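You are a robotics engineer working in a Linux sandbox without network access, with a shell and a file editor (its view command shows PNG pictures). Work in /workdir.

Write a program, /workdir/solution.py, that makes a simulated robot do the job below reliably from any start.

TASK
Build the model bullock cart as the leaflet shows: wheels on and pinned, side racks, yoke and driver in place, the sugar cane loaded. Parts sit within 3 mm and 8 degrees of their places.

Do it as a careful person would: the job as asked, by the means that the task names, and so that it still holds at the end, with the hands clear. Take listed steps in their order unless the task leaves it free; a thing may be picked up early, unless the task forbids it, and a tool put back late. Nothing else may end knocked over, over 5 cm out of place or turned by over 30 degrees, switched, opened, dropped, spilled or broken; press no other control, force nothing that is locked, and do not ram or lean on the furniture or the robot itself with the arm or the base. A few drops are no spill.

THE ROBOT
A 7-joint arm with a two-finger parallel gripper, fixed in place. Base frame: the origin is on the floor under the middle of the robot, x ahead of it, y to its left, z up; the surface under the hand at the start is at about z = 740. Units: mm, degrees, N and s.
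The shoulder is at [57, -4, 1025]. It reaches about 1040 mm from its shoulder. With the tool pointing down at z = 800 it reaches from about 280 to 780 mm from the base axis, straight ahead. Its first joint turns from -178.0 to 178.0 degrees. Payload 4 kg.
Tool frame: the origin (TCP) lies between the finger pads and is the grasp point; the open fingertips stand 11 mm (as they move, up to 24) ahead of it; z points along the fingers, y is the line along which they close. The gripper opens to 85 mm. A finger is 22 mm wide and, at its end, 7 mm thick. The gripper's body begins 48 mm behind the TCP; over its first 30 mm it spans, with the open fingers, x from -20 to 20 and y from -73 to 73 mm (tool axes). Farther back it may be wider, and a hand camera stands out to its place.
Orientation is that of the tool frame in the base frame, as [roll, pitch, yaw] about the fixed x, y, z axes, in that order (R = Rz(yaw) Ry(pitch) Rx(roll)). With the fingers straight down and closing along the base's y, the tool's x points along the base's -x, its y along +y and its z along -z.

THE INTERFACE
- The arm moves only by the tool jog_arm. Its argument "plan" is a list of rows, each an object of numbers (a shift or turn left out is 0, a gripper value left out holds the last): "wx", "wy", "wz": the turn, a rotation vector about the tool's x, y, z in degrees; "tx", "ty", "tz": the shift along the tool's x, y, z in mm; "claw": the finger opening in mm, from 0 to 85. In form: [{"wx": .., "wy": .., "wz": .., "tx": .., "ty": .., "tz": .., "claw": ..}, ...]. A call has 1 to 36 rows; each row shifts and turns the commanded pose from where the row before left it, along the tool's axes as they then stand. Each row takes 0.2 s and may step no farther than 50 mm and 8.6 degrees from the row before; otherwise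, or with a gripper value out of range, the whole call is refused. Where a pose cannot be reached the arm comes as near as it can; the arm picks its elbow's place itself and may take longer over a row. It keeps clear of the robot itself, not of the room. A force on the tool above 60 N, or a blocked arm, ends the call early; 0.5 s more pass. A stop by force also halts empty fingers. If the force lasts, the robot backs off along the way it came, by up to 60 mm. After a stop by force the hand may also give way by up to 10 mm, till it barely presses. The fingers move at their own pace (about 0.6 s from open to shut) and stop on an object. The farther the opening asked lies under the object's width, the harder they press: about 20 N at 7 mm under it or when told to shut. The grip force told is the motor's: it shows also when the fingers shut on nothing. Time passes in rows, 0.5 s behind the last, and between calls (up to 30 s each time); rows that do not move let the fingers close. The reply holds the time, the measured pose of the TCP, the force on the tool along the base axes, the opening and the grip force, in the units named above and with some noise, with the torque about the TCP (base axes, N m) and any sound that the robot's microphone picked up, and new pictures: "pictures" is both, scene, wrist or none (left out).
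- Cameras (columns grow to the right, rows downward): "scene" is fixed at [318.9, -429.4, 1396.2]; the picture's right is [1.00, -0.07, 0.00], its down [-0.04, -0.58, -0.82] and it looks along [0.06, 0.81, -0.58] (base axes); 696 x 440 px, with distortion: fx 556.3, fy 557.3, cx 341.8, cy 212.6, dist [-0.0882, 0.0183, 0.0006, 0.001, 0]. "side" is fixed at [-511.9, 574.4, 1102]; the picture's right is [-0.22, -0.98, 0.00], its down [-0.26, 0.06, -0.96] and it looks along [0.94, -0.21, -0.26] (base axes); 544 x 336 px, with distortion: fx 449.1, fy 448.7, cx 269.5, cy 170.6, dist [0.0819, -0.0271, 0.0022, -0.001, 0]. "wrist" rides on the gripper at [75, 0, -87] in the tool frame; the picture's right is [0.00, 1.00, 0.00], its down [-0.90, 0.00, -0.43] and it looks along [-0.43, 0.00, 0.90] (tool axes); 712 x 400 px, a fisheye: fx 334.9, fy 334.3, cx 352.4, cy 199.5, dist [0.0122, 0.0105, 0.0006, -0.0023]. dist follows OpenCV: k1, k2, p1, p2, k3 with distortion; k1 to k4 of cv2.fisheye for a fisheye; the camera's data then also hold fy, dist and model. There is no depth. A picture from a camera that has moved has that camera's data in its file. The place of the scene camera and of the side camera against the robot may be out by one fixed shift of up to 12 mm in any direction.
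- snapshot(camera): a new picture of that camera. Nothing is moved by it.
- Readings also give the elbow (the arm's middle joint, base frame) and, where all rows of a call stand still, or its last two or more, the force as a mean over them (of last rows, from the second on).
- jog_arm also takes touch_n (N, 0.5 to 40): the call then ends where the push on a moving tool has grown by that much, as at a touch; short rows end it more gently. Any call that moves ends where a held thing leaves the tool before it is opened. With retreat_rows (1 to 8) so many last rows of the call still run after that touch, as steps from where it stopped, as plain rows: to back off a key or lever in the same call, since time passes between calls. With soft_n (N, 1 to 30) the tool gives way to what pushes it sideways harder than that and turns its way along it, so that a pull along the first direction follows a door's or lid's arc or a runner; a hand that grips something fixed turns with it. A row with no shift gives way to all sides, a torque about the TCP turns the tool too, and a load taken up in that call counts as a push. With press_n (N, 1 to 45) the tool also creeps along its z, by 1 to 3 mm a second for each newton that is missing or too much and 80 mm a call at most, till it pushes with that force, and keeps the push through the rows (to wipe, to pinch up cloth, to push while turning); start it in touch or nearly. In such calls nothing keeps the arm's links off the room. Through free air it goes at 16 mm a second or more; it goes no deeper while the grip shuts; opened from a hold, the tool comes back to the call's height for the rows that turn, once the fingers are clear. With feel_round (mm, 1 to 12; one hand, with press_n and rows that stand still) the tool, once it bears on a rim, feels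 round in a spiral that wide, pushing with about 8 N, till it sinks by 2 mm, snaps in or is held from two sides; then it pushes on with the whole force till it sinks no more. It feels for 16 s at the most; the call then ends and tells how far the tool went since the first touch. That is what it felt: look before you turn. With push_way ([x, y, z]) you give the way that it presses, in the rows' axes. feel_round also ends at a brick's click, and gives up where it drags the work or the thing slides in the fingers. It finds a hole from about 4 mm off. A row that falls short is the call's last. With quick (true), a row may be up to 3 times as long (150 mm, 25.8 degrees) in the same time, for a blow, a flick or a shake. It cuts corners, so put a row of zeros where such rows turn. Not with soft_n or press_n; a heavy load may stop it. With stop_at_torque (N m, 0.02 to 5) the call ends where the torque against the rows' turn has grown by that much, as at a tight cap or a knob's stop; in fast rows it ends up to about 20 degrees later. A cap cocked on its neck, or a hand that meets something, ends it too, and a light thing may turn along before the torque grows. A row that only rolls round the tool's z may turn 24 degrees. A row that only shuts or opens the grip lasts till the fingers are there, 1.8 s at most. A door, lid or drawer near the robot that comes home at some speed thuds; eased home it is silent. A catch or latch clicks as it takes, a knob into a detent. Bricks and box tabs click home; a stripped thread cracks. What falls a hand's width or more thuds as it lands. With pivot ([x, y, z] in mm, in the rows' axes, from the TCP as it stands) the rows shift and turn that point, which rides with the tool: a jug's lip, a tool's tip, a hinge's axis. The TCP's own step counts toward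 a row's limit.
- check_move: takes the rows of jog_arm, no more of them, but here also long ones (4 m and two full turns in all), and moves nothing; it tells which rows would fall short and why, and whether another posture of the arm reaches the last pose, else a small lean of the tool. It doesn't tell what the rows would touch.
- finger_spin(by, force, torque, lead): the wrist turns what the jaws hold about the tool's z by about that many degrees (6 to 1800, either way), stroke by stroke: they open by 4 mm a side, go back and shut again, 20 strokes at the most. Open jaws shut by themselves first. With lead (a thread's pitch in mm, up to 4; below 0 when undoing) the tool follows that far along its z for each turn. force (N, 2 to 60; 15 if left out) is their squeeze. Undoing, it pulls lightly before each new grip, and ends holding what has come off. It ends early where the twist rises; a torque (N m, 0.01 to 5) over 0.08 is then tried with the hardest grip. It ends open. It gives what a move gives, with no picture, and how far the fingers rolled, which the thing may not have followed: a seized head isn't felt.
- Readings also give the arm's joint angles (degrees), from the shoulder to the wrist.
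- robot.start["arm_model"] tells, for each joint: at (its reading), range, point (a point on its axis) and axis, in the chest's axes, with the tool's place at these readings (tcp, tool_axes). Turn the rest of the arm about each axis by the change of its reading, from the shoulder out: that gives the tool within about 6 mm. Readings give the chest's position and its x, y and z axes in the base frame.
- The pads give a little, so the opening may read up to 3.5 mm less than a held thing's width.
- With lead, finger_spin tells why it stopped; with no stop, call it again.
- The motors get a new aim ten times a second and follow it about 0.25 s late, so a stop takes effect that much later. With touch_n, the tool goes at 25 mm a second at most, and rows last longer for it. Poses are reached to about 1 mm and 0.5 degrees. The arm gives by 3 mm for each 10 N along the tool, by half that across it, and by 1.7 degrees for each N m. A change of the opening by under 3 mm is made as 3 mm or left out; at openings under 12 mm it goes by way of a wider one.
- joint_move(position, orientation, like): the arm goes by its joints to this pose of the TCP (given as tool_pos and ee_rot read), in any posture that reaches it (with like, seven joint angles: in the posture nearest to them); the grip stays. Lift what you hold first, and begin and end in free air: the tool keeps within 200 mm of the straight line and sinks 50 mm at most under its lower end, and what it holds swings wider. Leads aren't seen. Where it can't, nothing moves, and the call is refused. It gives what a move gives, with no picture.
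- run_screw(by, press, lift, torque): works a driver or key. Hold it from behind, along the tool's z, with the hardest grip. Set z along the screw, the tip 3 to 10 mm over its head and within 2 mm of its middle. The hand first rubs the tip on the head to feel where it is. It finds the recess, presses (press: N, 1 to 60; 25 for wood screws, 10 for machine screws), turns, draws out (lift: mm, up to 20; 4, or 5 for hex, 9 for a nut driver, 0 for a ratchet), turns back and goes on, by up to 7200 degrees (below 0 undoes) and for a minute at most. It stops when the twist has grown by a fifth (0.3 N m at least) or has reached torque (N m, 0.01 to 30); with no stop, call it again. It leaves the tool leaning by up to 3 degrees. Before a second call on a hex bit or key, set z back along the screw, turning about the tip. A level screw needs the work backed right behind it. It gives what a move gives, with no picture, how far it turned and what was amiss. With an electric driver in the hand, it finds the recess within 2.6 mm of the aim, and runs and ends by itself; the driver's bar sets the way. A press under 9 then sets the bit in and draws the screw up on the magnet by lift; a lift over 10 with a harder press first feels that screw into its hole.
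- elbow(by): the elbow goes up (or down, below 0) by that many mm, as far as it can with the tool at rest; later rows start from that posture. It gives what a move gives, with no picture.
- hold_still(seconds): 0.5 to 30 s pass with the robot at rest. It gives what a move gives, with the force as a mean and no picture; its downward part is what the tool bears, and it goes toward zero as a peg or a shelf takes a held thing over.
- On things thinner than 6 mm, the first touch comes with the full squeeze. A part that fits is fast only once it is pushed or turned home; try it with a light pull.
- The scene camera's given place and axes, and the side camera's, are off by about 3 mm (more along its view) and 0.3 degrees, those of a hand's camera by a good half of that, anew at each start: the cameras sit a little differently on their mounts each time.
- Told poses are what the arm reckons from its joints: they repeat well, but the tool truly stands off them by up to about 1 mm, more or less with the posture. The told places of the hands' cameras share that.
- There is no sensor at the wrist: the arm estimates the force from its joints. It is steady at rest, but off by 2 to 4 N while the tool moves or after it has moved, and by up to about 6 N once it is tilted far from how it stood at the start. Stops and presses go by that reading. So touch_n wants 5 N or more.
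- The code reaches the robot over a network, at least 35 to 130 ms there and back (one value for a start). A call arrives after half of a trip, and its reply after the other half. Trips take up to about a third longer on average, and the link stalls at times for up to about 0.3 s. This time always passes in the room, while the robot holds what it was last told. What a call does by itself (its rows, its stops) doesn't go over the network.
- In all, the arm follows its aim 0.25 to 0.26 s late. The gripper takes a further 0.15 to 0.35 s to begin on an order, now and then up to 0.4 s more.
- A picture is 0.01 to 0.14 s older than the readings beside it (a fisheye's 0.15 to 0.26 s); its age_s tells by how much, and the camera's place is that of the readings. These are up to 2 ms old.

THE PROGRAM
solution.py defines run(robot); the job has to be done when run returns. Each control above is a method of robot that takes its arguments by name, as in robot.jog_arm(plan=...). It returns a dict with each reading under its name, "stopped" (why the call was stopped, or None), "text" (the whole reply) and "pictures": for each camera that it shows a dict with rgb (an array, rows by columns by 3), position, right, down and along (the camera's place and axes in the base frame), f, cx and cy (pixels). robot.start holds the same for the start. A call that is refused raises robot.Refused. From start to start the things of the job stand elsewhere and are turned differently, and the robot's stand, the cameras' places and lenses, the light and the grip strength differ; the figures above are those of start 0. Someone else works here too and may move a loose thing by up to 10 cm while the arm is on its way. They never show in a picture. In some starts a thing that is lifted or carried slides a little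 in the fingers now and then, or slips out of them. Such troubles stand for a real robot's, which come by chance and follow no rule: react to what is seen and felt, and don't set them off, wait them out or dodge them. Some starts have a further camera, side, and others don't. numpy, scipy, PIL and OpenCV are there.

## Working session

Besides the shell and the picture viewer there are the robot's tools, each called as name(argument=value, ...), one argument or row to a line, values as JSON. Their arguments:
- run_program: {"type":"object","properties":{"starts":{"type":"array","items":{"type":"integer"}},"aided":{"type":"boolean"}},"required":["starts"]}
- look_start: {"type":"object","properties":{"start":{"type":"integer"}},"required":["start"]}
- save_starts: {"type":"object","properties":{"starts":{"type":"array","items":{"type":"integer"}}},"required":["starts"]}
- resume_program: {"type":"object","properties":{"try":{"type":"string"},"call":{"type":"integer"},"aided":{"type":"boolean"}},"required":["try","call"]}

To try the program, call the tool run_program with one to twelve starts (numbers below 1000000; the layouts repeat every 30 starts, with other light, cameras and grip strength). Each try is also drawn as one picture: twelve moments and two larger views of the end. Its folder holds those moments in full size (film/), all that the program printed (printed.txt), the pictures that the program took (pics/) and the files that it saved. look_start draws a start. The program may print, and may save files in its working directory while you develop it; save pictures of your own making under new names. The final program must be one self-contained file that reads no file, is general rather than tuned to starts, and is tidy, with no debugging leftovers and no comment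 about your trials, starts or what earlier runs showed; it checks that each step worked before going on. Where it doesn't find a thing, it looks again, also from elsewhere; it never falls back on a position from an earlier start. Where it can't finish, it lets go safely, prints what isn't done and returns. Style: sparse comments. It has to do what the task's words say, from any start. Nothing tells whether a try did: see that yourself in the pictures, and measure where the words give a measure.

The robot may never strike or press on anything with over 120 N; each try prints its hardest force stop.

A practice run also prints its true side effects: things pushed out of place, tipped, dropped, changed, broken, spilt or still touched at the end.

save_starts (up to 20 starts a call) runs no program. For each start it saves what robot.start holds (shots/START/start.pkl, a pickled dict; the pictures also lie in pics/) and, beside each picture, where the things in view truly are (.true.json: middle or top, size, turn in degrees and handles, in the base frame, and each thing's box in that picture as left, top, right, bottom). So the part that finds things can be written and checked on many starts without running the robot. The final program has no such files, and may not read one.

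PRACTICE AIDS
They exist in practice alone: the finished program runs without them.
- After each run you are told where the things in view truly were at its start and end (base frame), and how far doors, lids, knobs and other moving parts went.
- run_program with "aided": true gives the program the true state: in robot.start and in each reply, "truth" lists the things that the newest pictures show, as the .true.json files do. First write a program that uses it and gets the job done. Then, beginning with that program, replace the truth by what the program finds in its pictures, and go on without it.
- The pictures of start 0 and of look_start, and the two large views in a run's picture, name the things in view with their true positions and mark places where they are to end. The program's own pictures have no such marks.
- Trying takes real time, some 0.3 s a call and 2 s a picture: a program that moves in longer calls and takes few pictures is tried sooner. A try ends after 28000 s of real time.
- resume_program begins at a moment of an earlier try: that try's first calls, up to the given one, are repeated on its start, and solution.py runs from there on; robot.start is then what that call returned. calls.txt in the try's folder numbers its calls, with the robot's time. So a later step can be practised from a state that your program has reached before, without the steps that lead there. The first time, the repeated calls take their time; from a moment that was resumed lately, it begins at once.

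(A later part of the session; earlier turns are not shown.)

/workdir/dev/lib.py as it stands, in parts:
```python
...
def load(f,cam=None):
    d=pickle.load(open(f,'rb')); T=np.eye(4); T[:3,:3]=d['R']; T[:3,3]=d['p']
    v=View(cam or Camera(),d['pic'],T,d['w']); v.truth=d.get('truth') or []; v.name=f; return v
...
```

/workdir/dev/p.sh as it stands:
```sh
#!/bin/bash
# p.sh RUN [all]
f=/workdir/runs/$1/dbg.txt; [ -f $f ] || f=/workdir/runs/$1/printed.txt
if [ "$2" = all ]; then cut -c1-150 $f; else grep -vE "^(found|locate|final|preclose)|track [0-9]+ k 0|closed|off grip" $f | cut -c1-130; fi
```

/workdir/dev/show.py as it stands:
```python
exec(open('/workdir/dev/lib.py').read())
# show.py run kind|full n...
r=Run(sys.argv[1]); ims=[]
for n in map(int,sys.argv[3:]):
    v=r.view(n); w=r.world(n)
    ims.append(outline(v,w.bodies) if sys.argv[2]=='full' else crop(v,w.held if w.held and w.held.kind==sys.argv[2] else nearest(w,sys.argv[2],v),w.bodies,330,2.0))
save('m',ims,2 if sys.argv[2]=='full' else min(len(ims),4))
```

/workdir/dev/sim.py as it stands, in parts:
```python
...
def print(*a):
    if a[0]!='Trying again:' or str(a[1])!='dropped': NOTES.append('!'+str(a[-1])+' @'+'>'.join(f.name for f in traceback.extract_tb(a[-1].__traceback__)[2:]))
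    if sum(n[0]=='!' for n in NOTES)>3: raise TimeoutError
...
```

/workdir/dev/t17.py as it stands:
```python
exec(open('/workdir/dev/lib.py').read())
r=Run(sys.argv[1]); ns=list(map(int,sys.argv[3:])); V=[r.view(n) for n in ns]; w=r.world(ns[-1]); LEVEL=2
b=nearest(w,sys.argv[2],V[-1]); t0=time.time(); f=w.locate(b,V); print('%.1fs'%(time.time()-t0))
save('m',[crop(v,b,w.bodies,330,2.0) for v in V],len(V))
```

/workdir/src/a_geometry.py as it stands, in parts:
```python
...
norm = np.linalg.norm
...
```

```bash
cd /workdir; ls runs/016_start137 runs/016_start137/film; dev/p.sh 016_start137 all | tail -32; tail -n +50 runs/016_start137/calls.txt | head -24 | cut -c1-200; dev/p.sh 016_start128 all | sed -n '/PICK cane/,$p'
```

```text
runs/016_start137:
calls.txt
dbg.txt
film
film.png
log.pkl
pics
printed.txt
solution.py

runs/016_start137/film:
00_0s.png
01_19s.png
02_57s.png
03_70s.png
04_85s.png
05_95s.png
06_115s.png
07_128s.png
08_144s.png
09_160s.png
10_179s.png
11_196s.png
  closed 12.1
  off grip [ 0.1 -0.1 -0.6  0.   0.   0.2]
  seeming 9 0.96 [-0.9 -0.1  0.7  0.2 -0.1  0. ]
  track 10 k 0 2.19/2.19 [ 0. -0.  0.  0.  0.  0.] err [-1.9  0.8  1.2] tilt 90/79
  track 11 k 0 1.90/1.90 [-0.  -0.1  0.   0.1 -0.   0.1] err [0.8 0.8 1.4] tilt 90/79
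locate cart 11 [561.8 428.3 739.8] 0.28 0.65 0.62 0.93 err [ 1.1  1.  -0.4] tilt 0/0
  track 12 k 0 2.00/2.00 [-0.  0.  0.  0. -0. -0.] err [0.9 1.6 2. ] tilt 90/79
locate cart 11,12 [561.7 428.6 740.2] 0.51 0.71 0.68 0.89 err [ 1.   1.1 -0.2] tilt 0/0
PUT wheel call 28 drop 0 open 24 slope 0 roll -2 cost 13
  touch-down 1.1 True
locate cart 13 [561.6 428.1 740. ] 0.23 0.69 0.64 0.92 err [ 0.8  0.8 -0.3] tilt 0/0
  push 7.0 gained 7.2 [-0.  -0.4 -0.2]
locate cart 14 [561.8 427.9 739.9] 0.20 0.69 0.65 0.96 err [ 1.1  0.5 -0.4] tilt 0/0
  push 37.7 gained 37.5 [ 0.1 -0.3 -0.1]
locate wheel 15,16 [523.9 466.2 794.5] 0.25 0.69 0.58 0.96 err [-0.1  1.2 -0.5] tilt 90/78
locate cart 15,16 [561.8 428.2 739.6] 0.65 0.70 0.68 0.92 err [ 1.   0.8 -0.8] tilt 0/0
  seated? wheel [ 0.6 -0.5 -1.3] 0.1
locate wheel 17,18 [313.4 647.1 787. ] 0.28 0.76 0.69 0.98 err [ 0.4  1.1 -1. ] tilt 90/1
PICK wheel call 50 t 275 grip 0 open 28 slope 15 roll -25 cost 6
preclose wheel 17,18,19 [313.3 646.9 787.6] 0.39 0.77 0.70 0.95 err [ 0.3  0.9 -0.4] tilt 90/1
  closed 12.1
  off grip [ 0.5 -0.2 -1.2  0.1 -0.  -0.1]
  seeming 20 0.97 [-0.8 -0.2 -0.3  0.4 -0.1 -0.2]
  track 21 k 0 2.06/2.06 [ 0.1 -0.   0.   0.   0.1  0. ] err [ 0.4  0.6 -0.3] tilt 90/1
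Trying again: the wheel slipped out of the fingers
found wheel 22,23,24 [715.6 962.2 781. ] 0.27 0.88 0.71 0.82 err [-1.4  1.2 -1. ] tilt 90/56
Trying again: there is no room to look from
Trying again: there is no room to look from
Trying again: there is no room to look from
Trying again: there is no room to look from
Trying again: there is no room to look from
Not done (there is no room to look from); still to fit: wheel, pin, pin, rack, rack, yoke, driver, cane
50 118.4 s jog_arm
51 121.4 s jog_arm
52 122.4 s jog_arm
53 125.1 s jog_arm
54 125.9 s jog_arm
55 126.7 s jog_arm
56 127.5 s jog_arm
57 128.3 s jog_arm
58 129.3 s jog_arm
59 131.3 s jog_arm
60 132.3 s jog_arm
61 134.5 s jog_arm
62 135.5 s jog_arm
63 138.9 s jog_arm
64 140.3 s jog_arm
65 141.9 s jog_arm
66 143.9 s jog_arm
67 147.9 s jog_arm
68 148.9 s jog_arm
69 150.5 s jog_arm
70 151.5 s jog_arm
71 153.1 s jog_arm
72 154.1 s jog_arm
73 158.3 s jog_arm
PICK cane call 466 t 1427 grip 5 open 49 slope 1 roll -136 cost 14
preclose cane 140,141,142 [679.1 239.1 779.3] 0.29 0.71 0.70 0.67 err [ 1.1  1.1 -0.7] tilt 1/0
  closed 34.6
  off grip [ 0.1  0.5  0.2 -0.3  0.4 -0.1]
  seeming 143 0.57 [ 0.3  0.7 -0.3 -0.1  0.4 -0.7]
  track 144 k 0 1.46/1.46 [ 0. -0.  0.  0.  0.  0.] err [ 1.5  0.7 -0.7] tilt 1/0
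  track 145 k 1 1.17/1.15 [ 0.2 -0.5  3.2  0.   3.1  0.4] err [-0.9 -2.7  2.1] tilt 0/6
  SLID
locate cart 145 [457.5 479.4 739.1] 0.12 0.97 0.93 0.88 err [ 1.2 -0.5 -0.9] tilt 0/0
Trying again: the way for the cane isn't free
ASIDE cane [ 0.   0.   1.   0.   0.  34.6]
Trying again: the cane slipped out of the fingers
found cane 149,150,151 [ 93.3 833.1 758.7] 0.27 0.80 0.76 0.70 err [ 0.3 -2.9  3.7] tilt 0/120
locate cane 152,153 [ 91.4 835.2 749.9] 0.23 0.75 0.74 0.75 err [-1.6 -0.8 -5.1] tilt 0/120
locate cane 154,155 [ 93.6 836.3 750.1] 0.23 0.74 0.72 0.80 err [ 0.6  0.3 -4.9] tilt 1/120
Trying again: the cane can't be set aside
locate cane 159,160 [ 92.6 836.2 755.5] 0.23 0.74 0.72 0.78 err [-0.4  0.2  0.5] tilt 0/120
ASIDE cane [ 0.   0.   1.   0.   0.  34.6]
locate cane 161,162 [ 92.6 836.2 755.5] NONE err [-0.4  0.2  0.5] tilt 0/120
lost cane
Trying again: the cane isn't where it was
found cane 163,164,165 [ 91.7 833.5 758.2] 0.26 0.76 0.63 0.74 err [-1.3 -2.5  3.2] tilt 1/120
locate cane 166,167 [ 92.7 835.8 755.3] 0.23 0.74 0.72 0.80 err [-0.3 -0.2  0.3] tilt 1/120
locate cane 168,169 [ 93.3 836.  754.6] 0.23 0.75 0.73 0.79 err [ 0.3  0.  -0.4] tilt 0/120
ASIDE cane [ 0.   0.   1.   0.   0.  34.6]
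locate cane 170,171 [ 93.3 836.  754.6] NONE err [ 0.3  0.  -0.4] tilt 0/120
lost cane
Trying again: the cane isn't where it was
found cane 172,173,174 [ 91.8 833.3 757.9] 0.27 0.73 0.63 0.76 err [-1.2 -2.7  2.9] tilt 0/120
locate cane 175,176 [ 93.  836.5 753.7] 0.23 0.74 0.72 0.81 err [ 0.   0.5 -1.3] tilt 0/120
locate cane 177,178 [ 91.6 835.4 754.2] 0.23 0.74 0.71 0.82 err [-1.4 -0.6 -0.8] tilt 1/120
ASIDE cane [ 0.   0.   1.   0.   0.  34.6]
locate cane 179,180 [ 91.6 835.4 754.2] NONE err [-1.4 -0.6 -0.8] tilt 1/120
lost cane
Trying again: the cane isn't where it was
found cane 181,182,183 [ 93.9 835.1 757.2] 0.25 0.75 0.65 0.72 err [ 0.9 -0.9  2.2] tilt 0/120
locate cane 184,185 [ 92.6 836.1 754.7] 0.23 0.75 0.73 0.80 err [-0.4  0.1 -0.3] tilt 1/120
locate cane 186,187 [ 92.9 836.  754. ] 0.25 0.84 0.82 0.81 err [-0.1 -0.  -1. ] tilt 1/120
ASIDE cane [ 0.   0.   1.   0.   0.  34.6]
locate cane 188,189 [ 92.9 836.  754. ] NONE err [-0.1 -0.  -1. ] tilt 1/120
lost cane
Trying again: the cane isn't where it was
found cane 190,191,192 [ 94.4 832.6 761.8] 0.26 0.74 0.64 0.77 err [ 1.4 -3.4  6.8] tilt 13/120
locate cane 193,194 [ 92.8 836.  753.9] 0.23 0.75 0.73 0.82 err [-0.2 -0.  -1.1] tilt 1/120
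locate cane 195,196 [ 91.6 835.3 755. ] 0.25 0.82 0.81 0.83 err [-1.4 -0.7 -0. ] tilt 1/120
ASIDE cane [ 0.   0.   1.   0.   0.  34.6]
locate cane 197,198 [ 91.6 835.3 755. ] NONE err [-1.4 -0.7 -0. ] tilt 1/120
lost cane
Trying again: the cane isn't where it was
Not done (the cane isn't where it was); still to fit: cane
```

View /workdir/runs/016_start137/film.png

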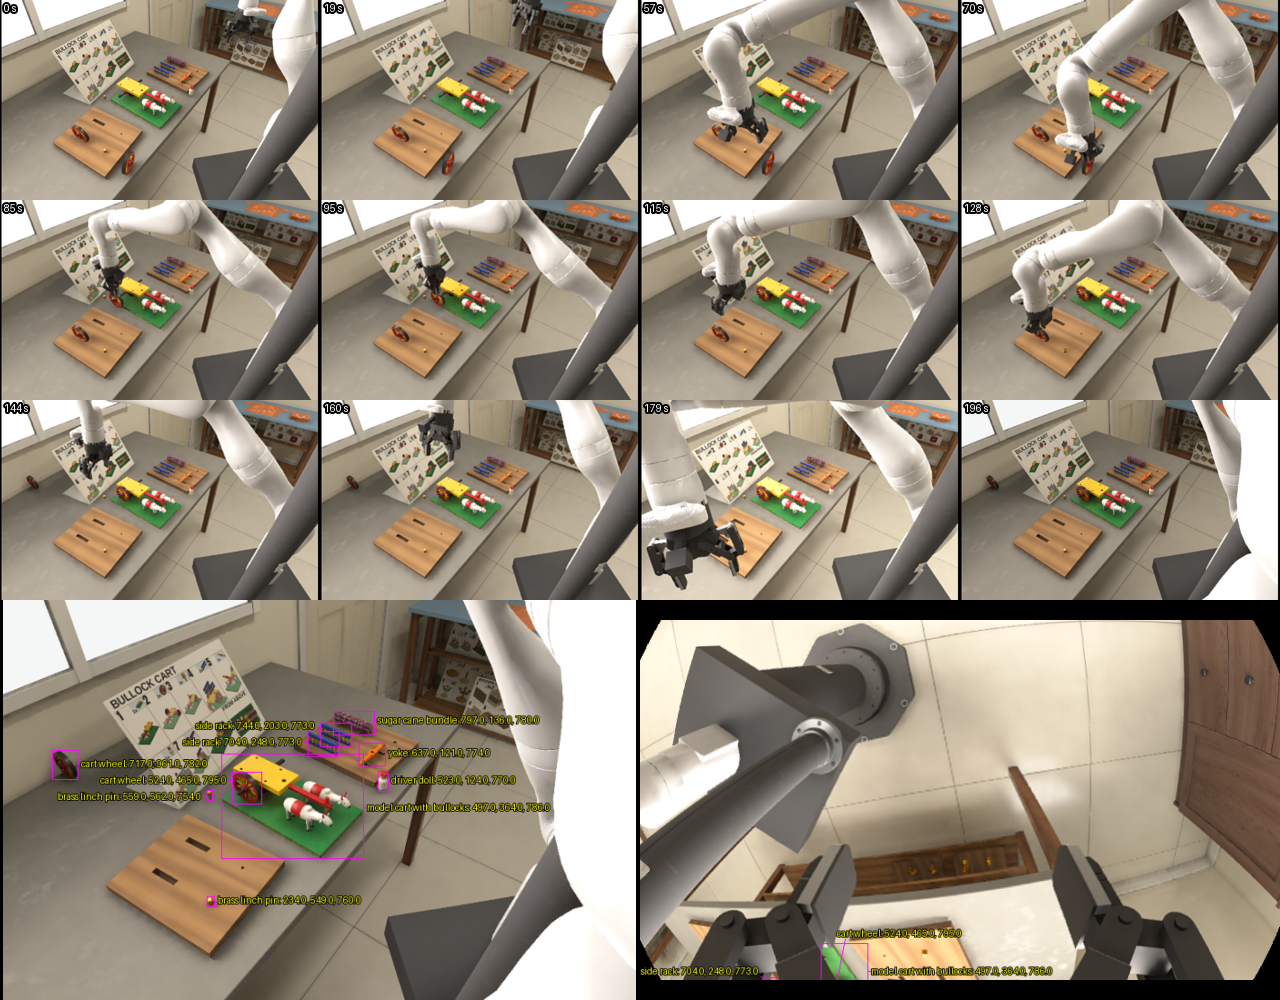

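View /workdir/runs/016_start128/film.png

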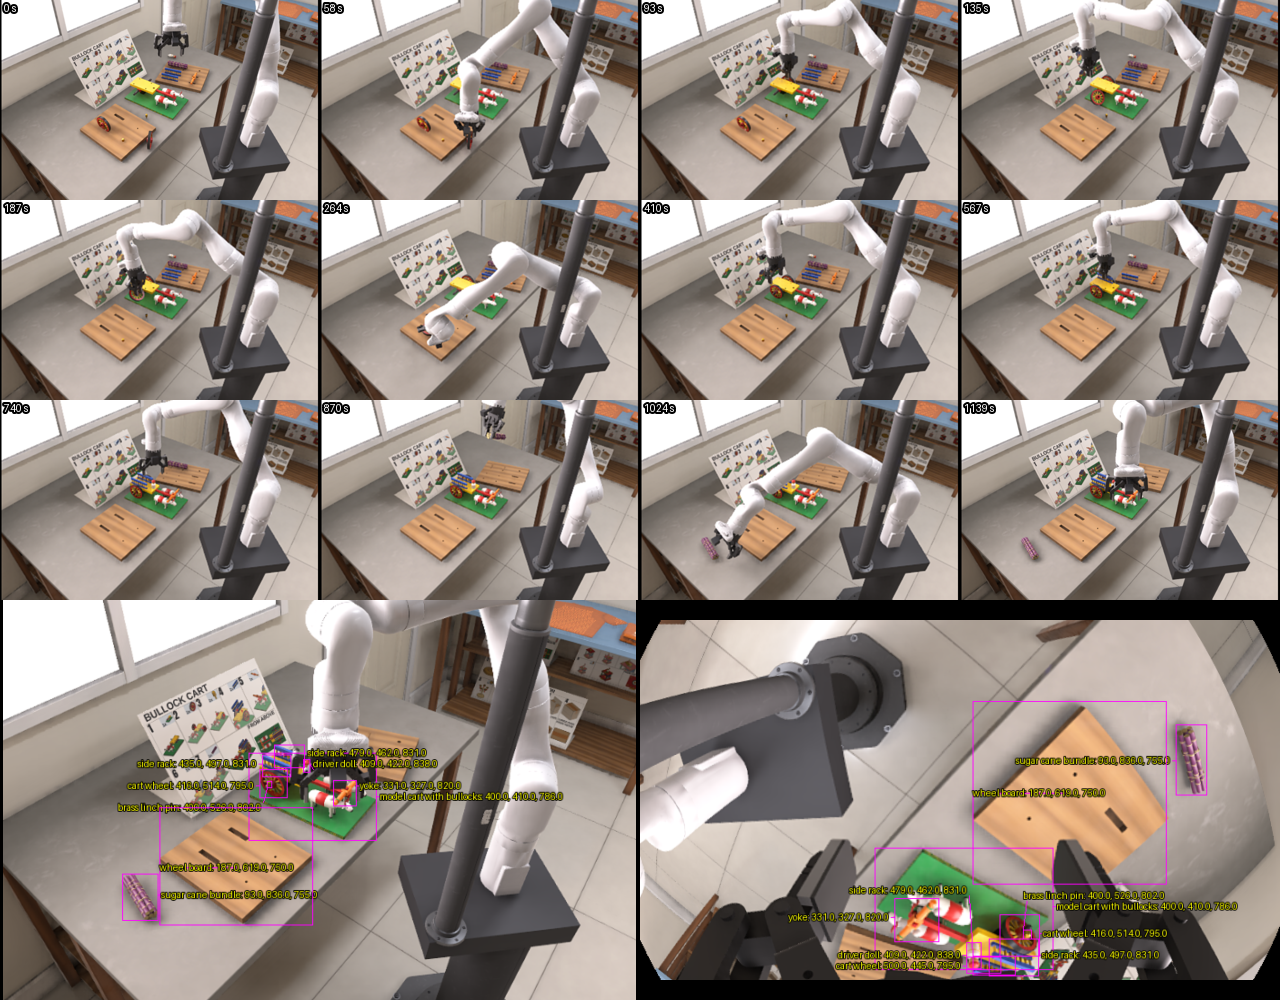

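```bash
cd /workdir && dev/p.sh 016_start126 all | grep -vE "^final|closed|off grip|seeming|track [0-9]+ k 0|locate cart|locate board" | sed -n '8,75p'; echo ======; dev/p.sh 016_start128 all | grep -vE "^final|closed|off grip|seeming|track [0-9]+ k 0|locate cart|locate board" | sed -n '14,52p'
```

```text
found wheel 1,2,3,4,5 [430.8 585.7 783.4] 0.50 0.80 0.65 0.90 err [-1.2  0.7  1.4] tilt 90/11
found wheel 1,2,3,4,5 [257.4 689.6 788.7] 0.27 0.80 0.60 0.93 err [-0.6  0.6  0.7] tilt 90/1
found yoke 1,2,3,4,5 [621.3 149.3 774.5] 0.76 0.84 0.51 0.92 err [-0.7  1.3  0.5] tilt 3/0
found driver 1,2,3,4,5 [508.9  93.6 751.7] 0.69 0.84 0.70 0.92 err [-0.1  1.6  0.7] tilt 91/90
found pin 1,2,3,4,5 [ 80.2 543.4 747.3] 0.29 0.96 0.96 0.84 err [-4.8 -4.6  1.3] tilt 0/90
found pin 1,2,3,4,5 [172.8 596.  761.6] 0.29 0.99 0.84 0.97 err [-1.2  0.   1.6] tilt 0/0
locate wheel 6,7 [432.1 586.2 782. ] 0.29 0.78 0.51 0.94 err [ 0.1  1.2 -0. ] tilt 90/11
PICK wheel call 16 t 194 grip 0 open 28 slope 15 roll -16 cost 6
preclose wheel 6,7,8 [432.1 585.9 781.6] 0.41 0.79 0.53 0.96 err [ 0.1  0.9 -0.4] tilt 90/11
  track 10 k 10 1.90/1.39 [-4.9 -0.4 10.1  0.5 -4.2 -0.2] err [ 1.9  2.3 11.4] tilt 90/12
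  SLID
PUT wheel call 31 drop 0 open 24 slope 4 roll 6 cost 8
  touch-down -0.8 True
  push 7.0 gained 6.8 [-0.5  0.2 -0.5]
  push 38.1 gained 37.4 [ 0.1  0.8 -0.2]
locate wheel 15,16 [553.3 424.2 796.4] 0.26 0.70 0.50 0.93 err [0.3 1.2 1.4] tilt 90/30
  seated? wheel [ 0.2  0.  -0.4] 0.4
locate wheel 17,18 [258.1 690.2 788.6] 0.27 0.79 0.72 0.96 err [0.1 1.2 0.6] tilt 90/1
PICK wheel call 53 t 298 grip 0 open 28 slope 15 roll -34 cost 6
preclose wheel 17,18,19 [257.9 690.1 788.8] 0.38 0.79 0.73 0.96 err [-0.1  1.1  0.8] tilt 90/1
PUT wheel call 70 drop 0 open 24 slope 0 roll -12 cost 13
  touch-down -0.5 True
  push 7.0 gained 7.1 [-0.2 -0.4 -0.3]
  push 37.8 gained 38.2 [-0.1 -0.  -0.5]
locate wheel 26,27 [486.5 509.6 795.8] 0.25 0.64 0.53 0.91 err [-0.5  0.6  0.8] tilt 90/16
  seated? wheel [ 0.4 -0.3 -0.9] 0.3
locate pin 28,29 [ 85.1 548.8 746.1] 0.51 0.90 0.90 0.88 err [0.1 0.8 0.1] tilt 90/90
Trying again: no grip suits the pin
locate pin 33,34 [173.2 596.7 761. ] 0.30 0.83 0.73 1.00 err [-0.8  0.7  1. ] tilt 0/0
PICK pin call 102 t 452 grip 1 open 28 slope 0 roll 25 cost 17
preclose pin 33,34,35 [173.4 596.7 760.8] 0.43 0.84 0.72 0.96 err [-0.6  0.7  0.8] tilt 0/0
Trying again: the pin slipped out of the fingers
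found pin 38,39,40 [304.2 580.3 766.1] 0.75 0.76 0.46 0.80 err [-1.8  0.3  0.1] tilt 90/90
locate pin 41,42 [304.8 580.3 766.4] 0.48 0.87 0.78 0.89 err [-1.2  0.3  0.4] tilt 89/90
PICK pin call 124 t 516 grip 6 open 28 slope 44 roll 124 cost 43
preclose pin 41,42,43 [304.9 580.2 766.6] 0.73 0.59 0.51 0.48 err [-15.1 -92.8   0.6] tilt 90/90
Trying again: the pin isn't between the fingers
locate pin 47,48 [319.4 671.5 768.4] 0.49 0.89 0.76 0.94 err [-0.6 -1.5  2.4] tilt 89/90
Trying again: no grip suits the pin
locate pin 52,53 [ 84.8 548.2 746.7] 0.34 0.75 0.74 0.97 err [-0.2  0.2  0.7] tilt 90/90
PICK pin call 156 t 594 grip 9 open 28 slope 32 roll 50 cost 19
preclose pin 52,53,54 [ 84.8 548.3 746.7] 0.49 0.78 0.77 0.89 err [-0.2  0.3  0.7] tilt 90/90
  track 56 k 1 1.87/1.66 [ 0.3  0.   0.5 -0.  -0.   0. ] err [-1.4  0.3  0.5] tilt 90/90
Trying again: the pin slipped out of the fingers
found pin 57,58,59 [273.  555.5 761.7] 0.45 0.82 0.52 0.75 err [ 5.  -1.5 -4.3] tilt 0/90
locate pin 60,61 [273.  555.5 761.7] NONE err [ 5.  -1.5 -4.3] tilt 0/90
lost pin
Trying again: the pin isn't where it was
found pin 65,66,67,68,69 [268.6 557.4 765.3] 0.75 0.80 0.47 0.80 err [ 0.6  0.4 -0.7] tilt 90/90
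locate pin 70,71 [319.7 673.  766.9] 0.48 0.88 0.78 0.85 err [-0.3  0.   0.9] tilt 89/90
locate pin 72,73 [319.9 672.5 767.6] 0.47 0.89 0.80 0.86 err [-0.1 -0.5  1.6] tilt 89/90
ASIDE pin [ 1.   0.   0.   0.   0.  25.9]
locate pin 74,75 [319.4 673.1 766.1] 0.48 0.84 0.69 0.85 err [-0.6  0.1  0.1] tilt 90/90
PICK pin call 212 t 795 grip 10 open 28 slope 15 roll 92 cost 44
preclose pin 74,75,76 [319.4 673.1 766.7] 0.73 0.89 0.72 0.85 err [-0.6  0.1  0.7] tilt 90/90
PUT pin call 231 drop 0 open 24 slope 15 roll 58 cost 27
locate pin 81,82 [253.1 625.3 766.4] 0.46 0.88 0.80 0.92 err [-0.9  0.3  0.4] tilt 89/90
PICK pin call 240 t 870 grip 4 open 28 slope 57 roll 134 cost 50
preclose pin 81,82,83 [253.2 625.4 766.2] 0.68 0.88 0.80 0.94 err [-0.8  0.4  0.2] tilt 88/90
PUT pin call 260 drop 0 open 24 slope 32 roll -75 cost 35
  peck [0. 0.] left -0.1 [-0.4  0.1] False
locate pin 88,89 [564.4 407.2 802.2] 0.34 0.94 0.51 0.80 err [-0.6  0.2  0.2] tilt 2/7
  seated? pin [ 0.2 -1.7  0.1] 1.6
locate pin 90,91 [267.1 557.7 766.2] 0.48 0.98 0.92 0.92 err [-0.9  0.7  0.2] tilt 89/90
PICK pin call 278 t 983 grip 4 open 28 slope 57 roll 129 cost 57
preclose pin 90,91,92 [267.9 557.3 767.1] 0.73 0.98 0.92 0.94 err [-0.1  0.3  1.1] tilt 89/90
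PUT pin call 290 drop 4 open 24 slope 32 roll 63 cost 50
  peck [0. 0.] left -0.0 [ 0.4 -0.4] False
======
locate wheel 6,7 [ 80.1 472.9 779.4] 0.29 0.91 0.74 0.92 err [ 1.1 -1.1 -2.6] tilt 90/11
PICK wheel call 16 t 185 grip 0 open 28 slope 0 roll 79 cost 4
preclose wheel 6,7,8 [ 79.9 473.  779.6] 0.40 0.91 0.79 0.93 err [ 0.9 -1.  -2.4] tilt 90/11
  track 12 k 2 1.85/1.65 [ 0.   0.   6.7  0.   0.  -0. ] err [-0.3 -1.7  4.7] tilt 90/11
  SLID
PUT wheel call 33 drop 0 open 24 slope 0 roll 16 cost 13
  touch-down -1.1 True
  push 7.0 gained 8.2 [0.2 0.2 0.4]
  push 36.7 gained 35.6 [-0.2 -0.1 -0.3]
locate wheel 15,16 [497.4 443.  795.3] 0.29 0.76 0.63 0.91 err [ 0.4 -0.   0.3] tilt 90/12
  seated? wheel [ 0.6  0.2 -0.4] 0.3
locate wheel 17,18 [195.8 682.3 787.4] 0.28 0.80 0.74 0.96 err [ 0.8 -0.7 -0.6] tilt 90/1
PICK wheel call 54 t 298 grip 0 open 28 slope 15 roll -45 cost 6
preclose wheel 17,18,19 [195.6 682.5 786.4] 0.39 0.80 0.74 0.95 err [ 0.6 -0.5 -1.6] tilt 90/1
Trying again: the wheel slipped out of the fingers
found wheel 22,23,24 [375.4 511.2 787.4] 0.82 0.92 0.68 0.95 err [ 0.4 -0.8 -0.6] tilt 48/72
locate wheel 25,26 [375.2 511.  787.3] 0.49 0.97 0.79 0.87 err [ 0.2 -1.  -0.7] tilt 49/72
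locate wheel 27,28 [375.3 511.1 787.4] 0.52 0.98 0.83 0.85 err [ 0.3 -0.9 -0.6] tilt 131/72
ASIDE wheel [ 1.  0.  0.  0.  0. 62.]
locate wheel 29,30 [375.  510.9 786.2] 0.33 0.73 0.55 0.90 err [-0.  -1.1 -1.8] tilt 132/72
PICK wheel call 89 t 377 grip 8 open 39 slope 10 roll -14 cost 6
preclose wheel 29,30,31 [375.  511.  786.2] 0.43 0.70 0.54 0.71 err [-2.  -3.  -2.8] tilt 132/70
  track 33 k 14 0.90/0.53 [ -2.7   0.1  19.1  -0.1 -21.5   0.1] err [-3.2 -3.9  1. ] tilt 48/79
  track 34 k 8 0.89/0.57 [ -4.9   0.    8.1  -0.  -22.3   0. ] err [-3.6 -3.   0.4] tilt 58/75
  track 35 k 2 0.72/0.59 [ -4.4   0.    5.8  -0.  -20.5   0. ] err [ 3.6 -3.7 -2.7] tilt 90/68
PUT wheel call 107 drop 0 open 36 slope 32 roll 88 cost 14
locate wheel 36,37 [154.5 649.  771.6] 0.55 0.93 0.87 0.87 err [ 0.5  0.  -0.4] tilt 1/90
Trying again: no grip suits the wheel
locate wheel 41,42 [154.7 648.8 771.6] 0.52 0.80 0.74 0.89 err [ 0.7 -0.2 -0.4] tilt 0/90
locate wheel 43,44 [154.6 648.8 771.5] 0.52 0.80 0.75 0.88 err [ 0.6 -0.2 -0.5] tilt 0/90
ASIDE wheel [-0. -1.  0.  0.  0. 62.]
locate wheel 45,46 [156.4 648.8 770.7] 0.43 0.79 0.63 0.87 err [ 2.4 -0.2 -1.3] tilt 1/90
PICK wheel call 133 t 491 grip 6 open 39 slope 46 roll 58 cost 19
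preclose wheel 45,46,47 [154.4 648.7 771.9] 0.57 0.74 0.59 0.62 err [-1.6 -2.3 -0.1] tilt 0/90
  track 49 k 1 1.42/1.39 [-0.2  0.1 -0.  -0.1 -0.1  0.1] err [-6.2 -2.5 -0.3] tilt 1/90
  track 50 k 1 1.54/1.53 [-0.4  0.   0.2  0.  -0.7 -0. ] err [-0.9  3.6  4.7] tilt 46/110
Trying again: the wheel slipped out of the fingers
found wheel 51,52,53 [216.3 666.4 770.6] 0.84 0.76 0.72 0.84 err [ 0.3 -0.6 -1.4] tilt 1/90
locate wheel 54,55 [216.9 666.2 771.2] 0.52 0.79 0.75 0.88 err [ 0.9 -0.8 -0.8] tilt 0/90
```

```bash
cd /workdir && for r in 124 129 131 132 133 134 135 138 121; do echo "== $r"; dev/p.sh 016_start$r all | grep -E "ASIDE|DRAW|SLID|Trying|lost|touched|peck \[.*[1-9].*\] left|gained" | grep -vE "push (7.0 gained [67]\.|3[78]\.. gained 3[78])" | cut -c1-100; done; dev/p.sh 016_start129 all | grep "locate cart" | awk '{print $3,$4,$5,$6}' | tr '\n' ' '
```

```text
== 124
ASIDE wheel [ 1.  0.  0.  0.  0. 62.]
  SLID
  SLID
ASIDE pin [ 1.   0.   0.   0.   0.  25.9]
== 129
  push 38.3 gained 30.3 [-4.8  5.8  0. ]
  push 8.0 gained 3.1 [-3.1  2.8 -0.1]
  push 4.9 gained 3.0 [-1.6  1.9  0.4]
== 131
  peck [0.8 0. ] left 7.5 [-0.2  0.6] True
  peck [0.4 0.7] left 7.0 [-0.2  0.7] True
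  peck [-0.4  0.7] left 7.1 [0.1 0.2] True
  peck [-0.8  0. ] left 5.5 [ 0.3 -0.8] True
  peck [-0.4 -0.7] left -0.8 [-0.1  0. ] False
== 132
ASIDE wheel [-0.7 -0.7  0.   0.   0.  62. ]
== 133
  SLID
ASIDE cane [ 0.   0.   1.   0.   0.  34.6]
Trying again: the cane slipped out of the fingers
ASIDE cane [ 0.   0.   1.   0.   0.  34.6]
== 134
ASIDE driver [ 0.   0.   1.   0.   0.  49.5]
  SLID
Trying again: the driver slipped out of the fingers
Trying again: the cane doesn't sit right
== 135
DRAW [12.5 21.7  0. ]
ASIDE wheel [ 1.  0.  0.  0.  0. 62.]
  reach touched 1.3 short
== 138
  SLID
== 121
  push 37.4 gained 36.8 [0.6 0.2 0.2]
ASIDE driver [ 0.   0.   1.   0.   0.  49.5]
  SLID
  SLID
  SLID
11 [425.1 456.1 741.1] 11,12 [425.2 455.7 740.6] 13 [425.4 455.5 740.6] 14 [425.7 455. 740.3] 15,16 [425.6 455.3 740.4] 22 [426.2 454.9 740.6] 22,23 [426.1 455. 740.2] 24 [425.6 455.2 740.1] 25 [420. 460.1 740.1] 26 [416.5 462.6 740. 27 [414.6 464.1 740.3] 28,29 [414.6 464.3 740.1] 35 [414.6 463. 740.3] 35,36 [414.4 463.1 740.2] 37,38 [414.6 464. 740.4] 44 [413.3 464.1 740.1] 44,45 [413.4 464.1 740.2] 46,47 [414.1 464.3 739.6] 53 [413.9 464.2 738.9] 53,54 [414.4 464.3 739.8] 55,56 [414.4 464.5 740. 62 [414.1 464.1 739.5] 62,63 [414.3 464. 739.7] 64,65 [414.4 464.7 739.9] 71 [414.9 463.9 739.2] 71,72 [414.7 463.8 739.5] 73,74 [415. 464.3 739.3] 80 [414.5 463.2 739.9] 80,81 [414.2 463.5 739.4] 82,83 [414.3 464. 739.7] 86,87 [413.4 463.9 739.7] 97 [414.3 464.7 739.2] 97,98 [414.1 464.2 739.3] 99,100 [414.3 464.3 739.9] 101,102 [414.1 463.5 738.4] 103,104 [414.7 464.1 740.7] 
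```

```bash
cd /workdir && export OMP_NUM_THREADS=1 OPENBLAS_NUM_THREADS=1; python dev/t17.py 016_start128 cane 161 162; python dev/t17.py 016_start128 cane 152 153; dev/p.sh 016_start134 all | sed -n '/PUT cane/,$p' | head -12; python dev/show.py 016_start128 full 161 162 29 47
```

```text
cane [([-62.0, 786.0, 762.7], 11, 0.0, 0.0, 0.0, 0.02, -0.08), ([-23.3, 735.3, 757.4], 14, 0.0, 0.0, 0.0, 0.03, -0.08), ([-27.8, 805.0, 770.2], 14, 0.01, 0.0, 0.0, 0.04, -0.1), ([0.1, 729.3, 760.4], 1, 0.02, 0.0, 0.0, 0.06, -0.07), ([102.7, 845.5, 758.5], 12, 0.05, 0.14, 0.11, 0.39, 0.21), ([93.6, 836.3, 754.2], 1, 0.1, 0.13, 0.09, 0.68, 0.51), ([-61.8, 788.4, 764.8], 0, 0.0, 0.0, 0.0, 0.04, -0.17), ([-22.7, 736.4, 759.0], 0, 0.01, 0.0, 0.0, 0.05, -0.01), ([-27.5, 805.2, 771.3], 0, 0.04, 0.0, 0.0, 0.04, -0.45), ([97.6, 840.0, 760.1], 0, 0.09, 0.08, 0.06, 0.37, 0.14)]
locate cane 161,162 [ 92.6 836.2 755.5] NONE err [-0.4  0.2  0.5] tilt 0/120
1.6s
cane [([95.1, 837.4, 750.1], 0, 0.23, 0.75, 0.73, 0.77, 1.22), ([88.6, 833.5, 750.0], 1, 0.24, 0.73, 0.71, 0.7, 1.13), ([84.3, 837.4, 758.5], 1, 0.24, 0.62, 0.6, 0.3, 0.57), ([17.4, 796.2, 756.5], 20, 0.13, 0.58, 0.57, 0.19, 0.21), ([23.1, 798.1, 758.7], 1, 0.13, 0.57, 0.57, 0.17, 0.28), ([94.1, 836.8, 750.8], 1, 0.23, 0.74, 0.72, 0.73, 1.16), ([19.1, 792.0, 750.6], 0, 0.12, 0.55, 0.54, 0.42, 0.52)]
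locate cane 152,153 [ 95.1 837.4 750.1] 0.23 0.75 0.73 0.77 err [ 2.1  1.4 -4.9] tilt 0/120
1.3s
PUT cane call 388 drop 0 open 46 slope 2 roll 8 cost 62
  peck [0. 0.] left 1.7 [1.5 0.8] True
locate cane 116,117 [538.6 425.  833.6] 0.24 0.78 0.75 0.82 err [1.6 1.  0.6] tilt 1/0
locate cart 116,117 [532.  418.4 740.1] 0.34 0.83 0.81 0.91 err [ 2.2  0.3 -0.1] tilt 0/0
  seated? cane [-0.1  2.5  0.5] 1.3
Trying again: the cane doesn't sit right
locate cane 121,122 [536.8 424.5 835.5] 0.26 0.80 0.72 0.79 err [-0.2  0.5  2.5] tilt 1/0
locate cart 121,122 [531.4 418.8 740.7] 0.45 0.86 0.84 0.98 err [1.6 0.6 0.5] tilt 0/0
  seated? cane [-0.6  1.1  1.8] 1.4
locate cart 123,124 [531.9 418.3 739.3] 0.49 0.84 0.82 0.93 err [ 2.1  0.1 -0.9] tilt 0/0
final cane 123,124 [537.8 424.  832.3] 0.24 0.76 0.65 0.69 err [ 0.8  0.  -0.7] tilt 1/0
  seated? cane [-0.1  1.4 -0.1] 0.8
```

View /workdir/pics/m.png

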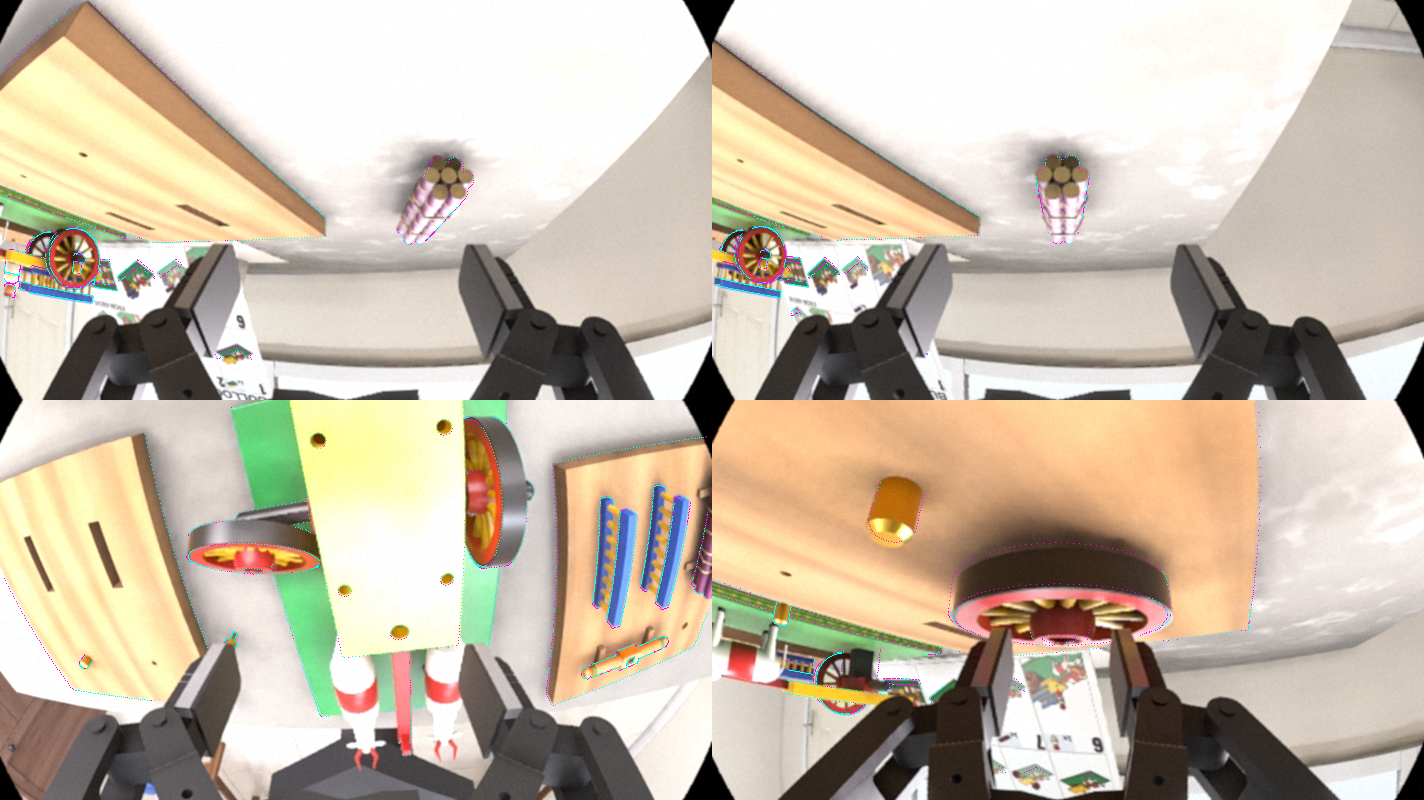

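```bash
cd /workdir && export OMP_NUM_THREADS=1 OPENBLAS_NUM_THREADS=1; cat > dev/check.py <<'EOF'
import sys,re,pickle,glob,numpy as np
T={'cart wheel':[(-54.3,0,56),(54.3,0,56)],'brass linch pin':[(-74.3,0,62),(74.3,0,62)],'side rack':[(-28,0,91),(28,0,91)],'yoke':[(0,-198.4,80.2)],'driver doll':[(0,-74.1,97.5)],'sugar cane bundle':[(0,7.5,93)]}
def check(name,things):
    c=[t for t in things if t['name'].startswith('model')][0]; a=np.radians(c['yaw']); R=np.array([[np.cos(a),-np.sin(a),0],[np.sin(a),np.cos(a),0],[0,0,1]])
    P={k:[(np.array(t['centre'])-c['centre'])@R+(1,-89.7,46) for t in things if t['name']==k] for k in T}
    # heading from the long baseline, as the told turn is rounded
    out=[];worst=0;wa=0
    for k in T:
        for p,t in zip(P[k],[t for t in things if t['name']==k]):
            e=min((p-q for q in T[k]),key=np.linalg.norm); worst=max(worst,np.linalg.norm(e))
            d=(t['yaw']-c['yaw']); d=(d+180)%360-180 if k=='driver doll' else (d+90)%180-90
            if k=='brass linch pin': d=t.get('tilt',0)
            wa=max(wa,abs(d)); out.append('%s %.1f/%d'%(k.split()[-1][:3] if 'cane' not in k else 'cane',np.linalg.norm(e),d)+(' %s'%e.round(1) if 'cane' in k else ''))
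    print(name,'OK ' if worst<3 and wa<8.1 and len(out)==9 else 'BAD',len(out),'%.1f mm %d deg |'%(worst,wa),' '.join(out))
for a in sys.argv[1:]:
    if a.endswith('.txt'):
        for l in open(a):
            if l.strip():
                n,l=l.split(':',1); check(n,[dict(name=m[0].strip(),centre=eval(m[1]),yaw=float(m[2])) for m in re.findall(r'([a-z ]+) middle (\[.*?\]), turned (\S+)',l)])
    else:
        for d in sorted(glob.glob(f'/workdir/runs/{a}*')):
            L=pickle.load(open(d+'/log.pkl','rb')); th=[]
            for e in L[::-1][:8]:
                for t in e['truth']:
                    if not any(u['name']==t['name'] and np.linalg.norm(np.subtract(u['centre'],t['centre']))<20 for u in th) and sum(u['name']==t['name'] for u in th)<len(T.get(t['name'],[0])): th.append(t)
            check(d.split('/')[-1],th)
EOF
python dev/check.py 015 016
```

```text
015_start0 OK  9 1.5 mm 7 deg | whe 1.5/0 whe 1.3/0 pin 1.4/7 pin 0.7/4 rac 0.3/0 rac 0.9/0 yok 1.1/0 dol 1.4/0 cane 1.5/0 [0.8 1.2 0. ]
015_start124 BAD 9 364.2 mm 90 deg | whe 1.5/0 whe 3.2/0 pin 2.4/3 pin 339.5/90 rac 196.4/-12 rac 254.2/-12 yok 241.0/-12 dol 335.0/41 cane 364.2/-12 [353.1 -71.7 -53. ]
015_start127 OK  9 2.5 mm 6 deg | whe 1.4/0 whe 2.5/0 pin 0.8/6 pin 1.1/5 rac 1.4/0 rac 0.6/0 yok 1.8/0 dol 1.8/0 cane 1.1/1 [0.3 1.1 0. ]
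015_start140 OK  9 2.3 mm 7 deg | whe 1.7/0 whe 2.2/0 pin 2.3/7 pin 1.3/7 rac 1.4/0 rac 1.2/0 yok 1.5/0 dol 1.3/2 cane 1.0/0 [0.8 0.6 0. ]
016_start121 OK  9 2.4 mm 7 deg | whe 1.1/0 whe 1.2/0 pin 1.2/7 pin 0.5/7 rac 0.9/0 rac 1.0/0 yok 1.1/0 dol 0.5/-1 cane 2.4/-1 [ 0.3 -2.4  0. ]
016_start124 OK  9 2.5 mm 4 deg | whe 1.2/0 whe 2.5/0 pin 0.7/4 pin 2.5/3 rac 2.0/-1 rac 1.4/0 yok 1.0/0 dol 1.1/0 cane 2.4/0 [2.4 0.4 0. ]
016_start126 OK  9 1.9 mm 7 deg | whe 1.9/0 whe 1.7/0 pin 0.5/7 pin 1.7/7 rac 0.3/0 rac 1.2/0 yok 1.3/0 dol 1.5/0 cane 1.1/0 [0.3 1.  0. ]
016_start128 BAD 9 514.9 mm 19 deg | whe 1.3/0 whe 1.9/0 pin 1.8/7 pin 1.1/5 rac 0.6/1 rac 0.9/0 yok 1.7/1 dol 0.8/0 cane 514.9/-19 [-508.    31.8  -78. ]
016_start129 BAD 9 3.7 mm 7 deg | whe 2.6/0 whe 2.4/0 pin 1.6/7 pin 3.1/7 rac 1.1/0 rac 1.5/0 yok 0.5/-1 dol 1.9/1 cane 3.7/0 [2.7 2.6 0. ]
016_start131 OK  9 1.5 mm 7 deg | whe 1.2/0 whe 1.5/0 pin 1.5/7 pin 0.1/4 rac 1.4/1 rac 1.0/1 yok 1.5/0 dol 0.6/0 cane 1.3/1 [-0.2  1.3  0. ]
016_start132 OK  9 2.3 mm 7 deg | whe 2.3/-1 whe 1.2/0 pin 1.0/7 pin 2.0/6 rac 2.2/0 rac 1.3/0 yok 1.2/-1 dol 0.9/-3 cane 2.2/-1 [0.9 2.  0. ]
016_start133 OK  9 2.7 mm 7 deg | whe 1.7/0 whe 2.3/0 pin 1.5/7 pin 2.7/7 rac 1.3/-1 rac 0.9/0 yok 1.4/0 dol 1.2/1 cane 1.4/-1 [0.2 1.4 0. ]
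016_start134 OK  9 2.5 mm 7 deg | whe 1.3/0 whe 1.5/0 pin 0.8/7 pin 2.5/3 rac 2.0/-1 rac 1.4/0 yok 0.6/0 dol 1.1/-1 cane 2.1/-1 [1.  1.8 0. ]
016_start135 OK  9 2.4 mm 7 deg | whe 2.4/0 whe 1.4/0 pin 1.6/7 pin 1.7/7 rac 1.2/0 rac 1.2/0 yok 1.7/1 dol 1.0/1 cane 2.0/0 [0.8 1.8 0. ]
016_start137 BAD 9 531.7 mm 58 deg | whe 531.7/6 whe 1.7/0 pin 286.7/0 pin 106.9/0 rac 209.6/-2 rac 267.8/-2 yok 279.9/-2 dol 260.9/58 cane 379.2/-2 [373.4 -39.8 -53. ]
016_start138 OK  9 2.4 mm 7 deg | whe 1.9/1 whe 1.3/0 pin 1.1/7 pin 1.5/7 rac 0.1/1 rac 1.4/0 yok 2.2/0 dol 1.1/0 cane 2.4/1 [0.1 2.4 0. ]
```

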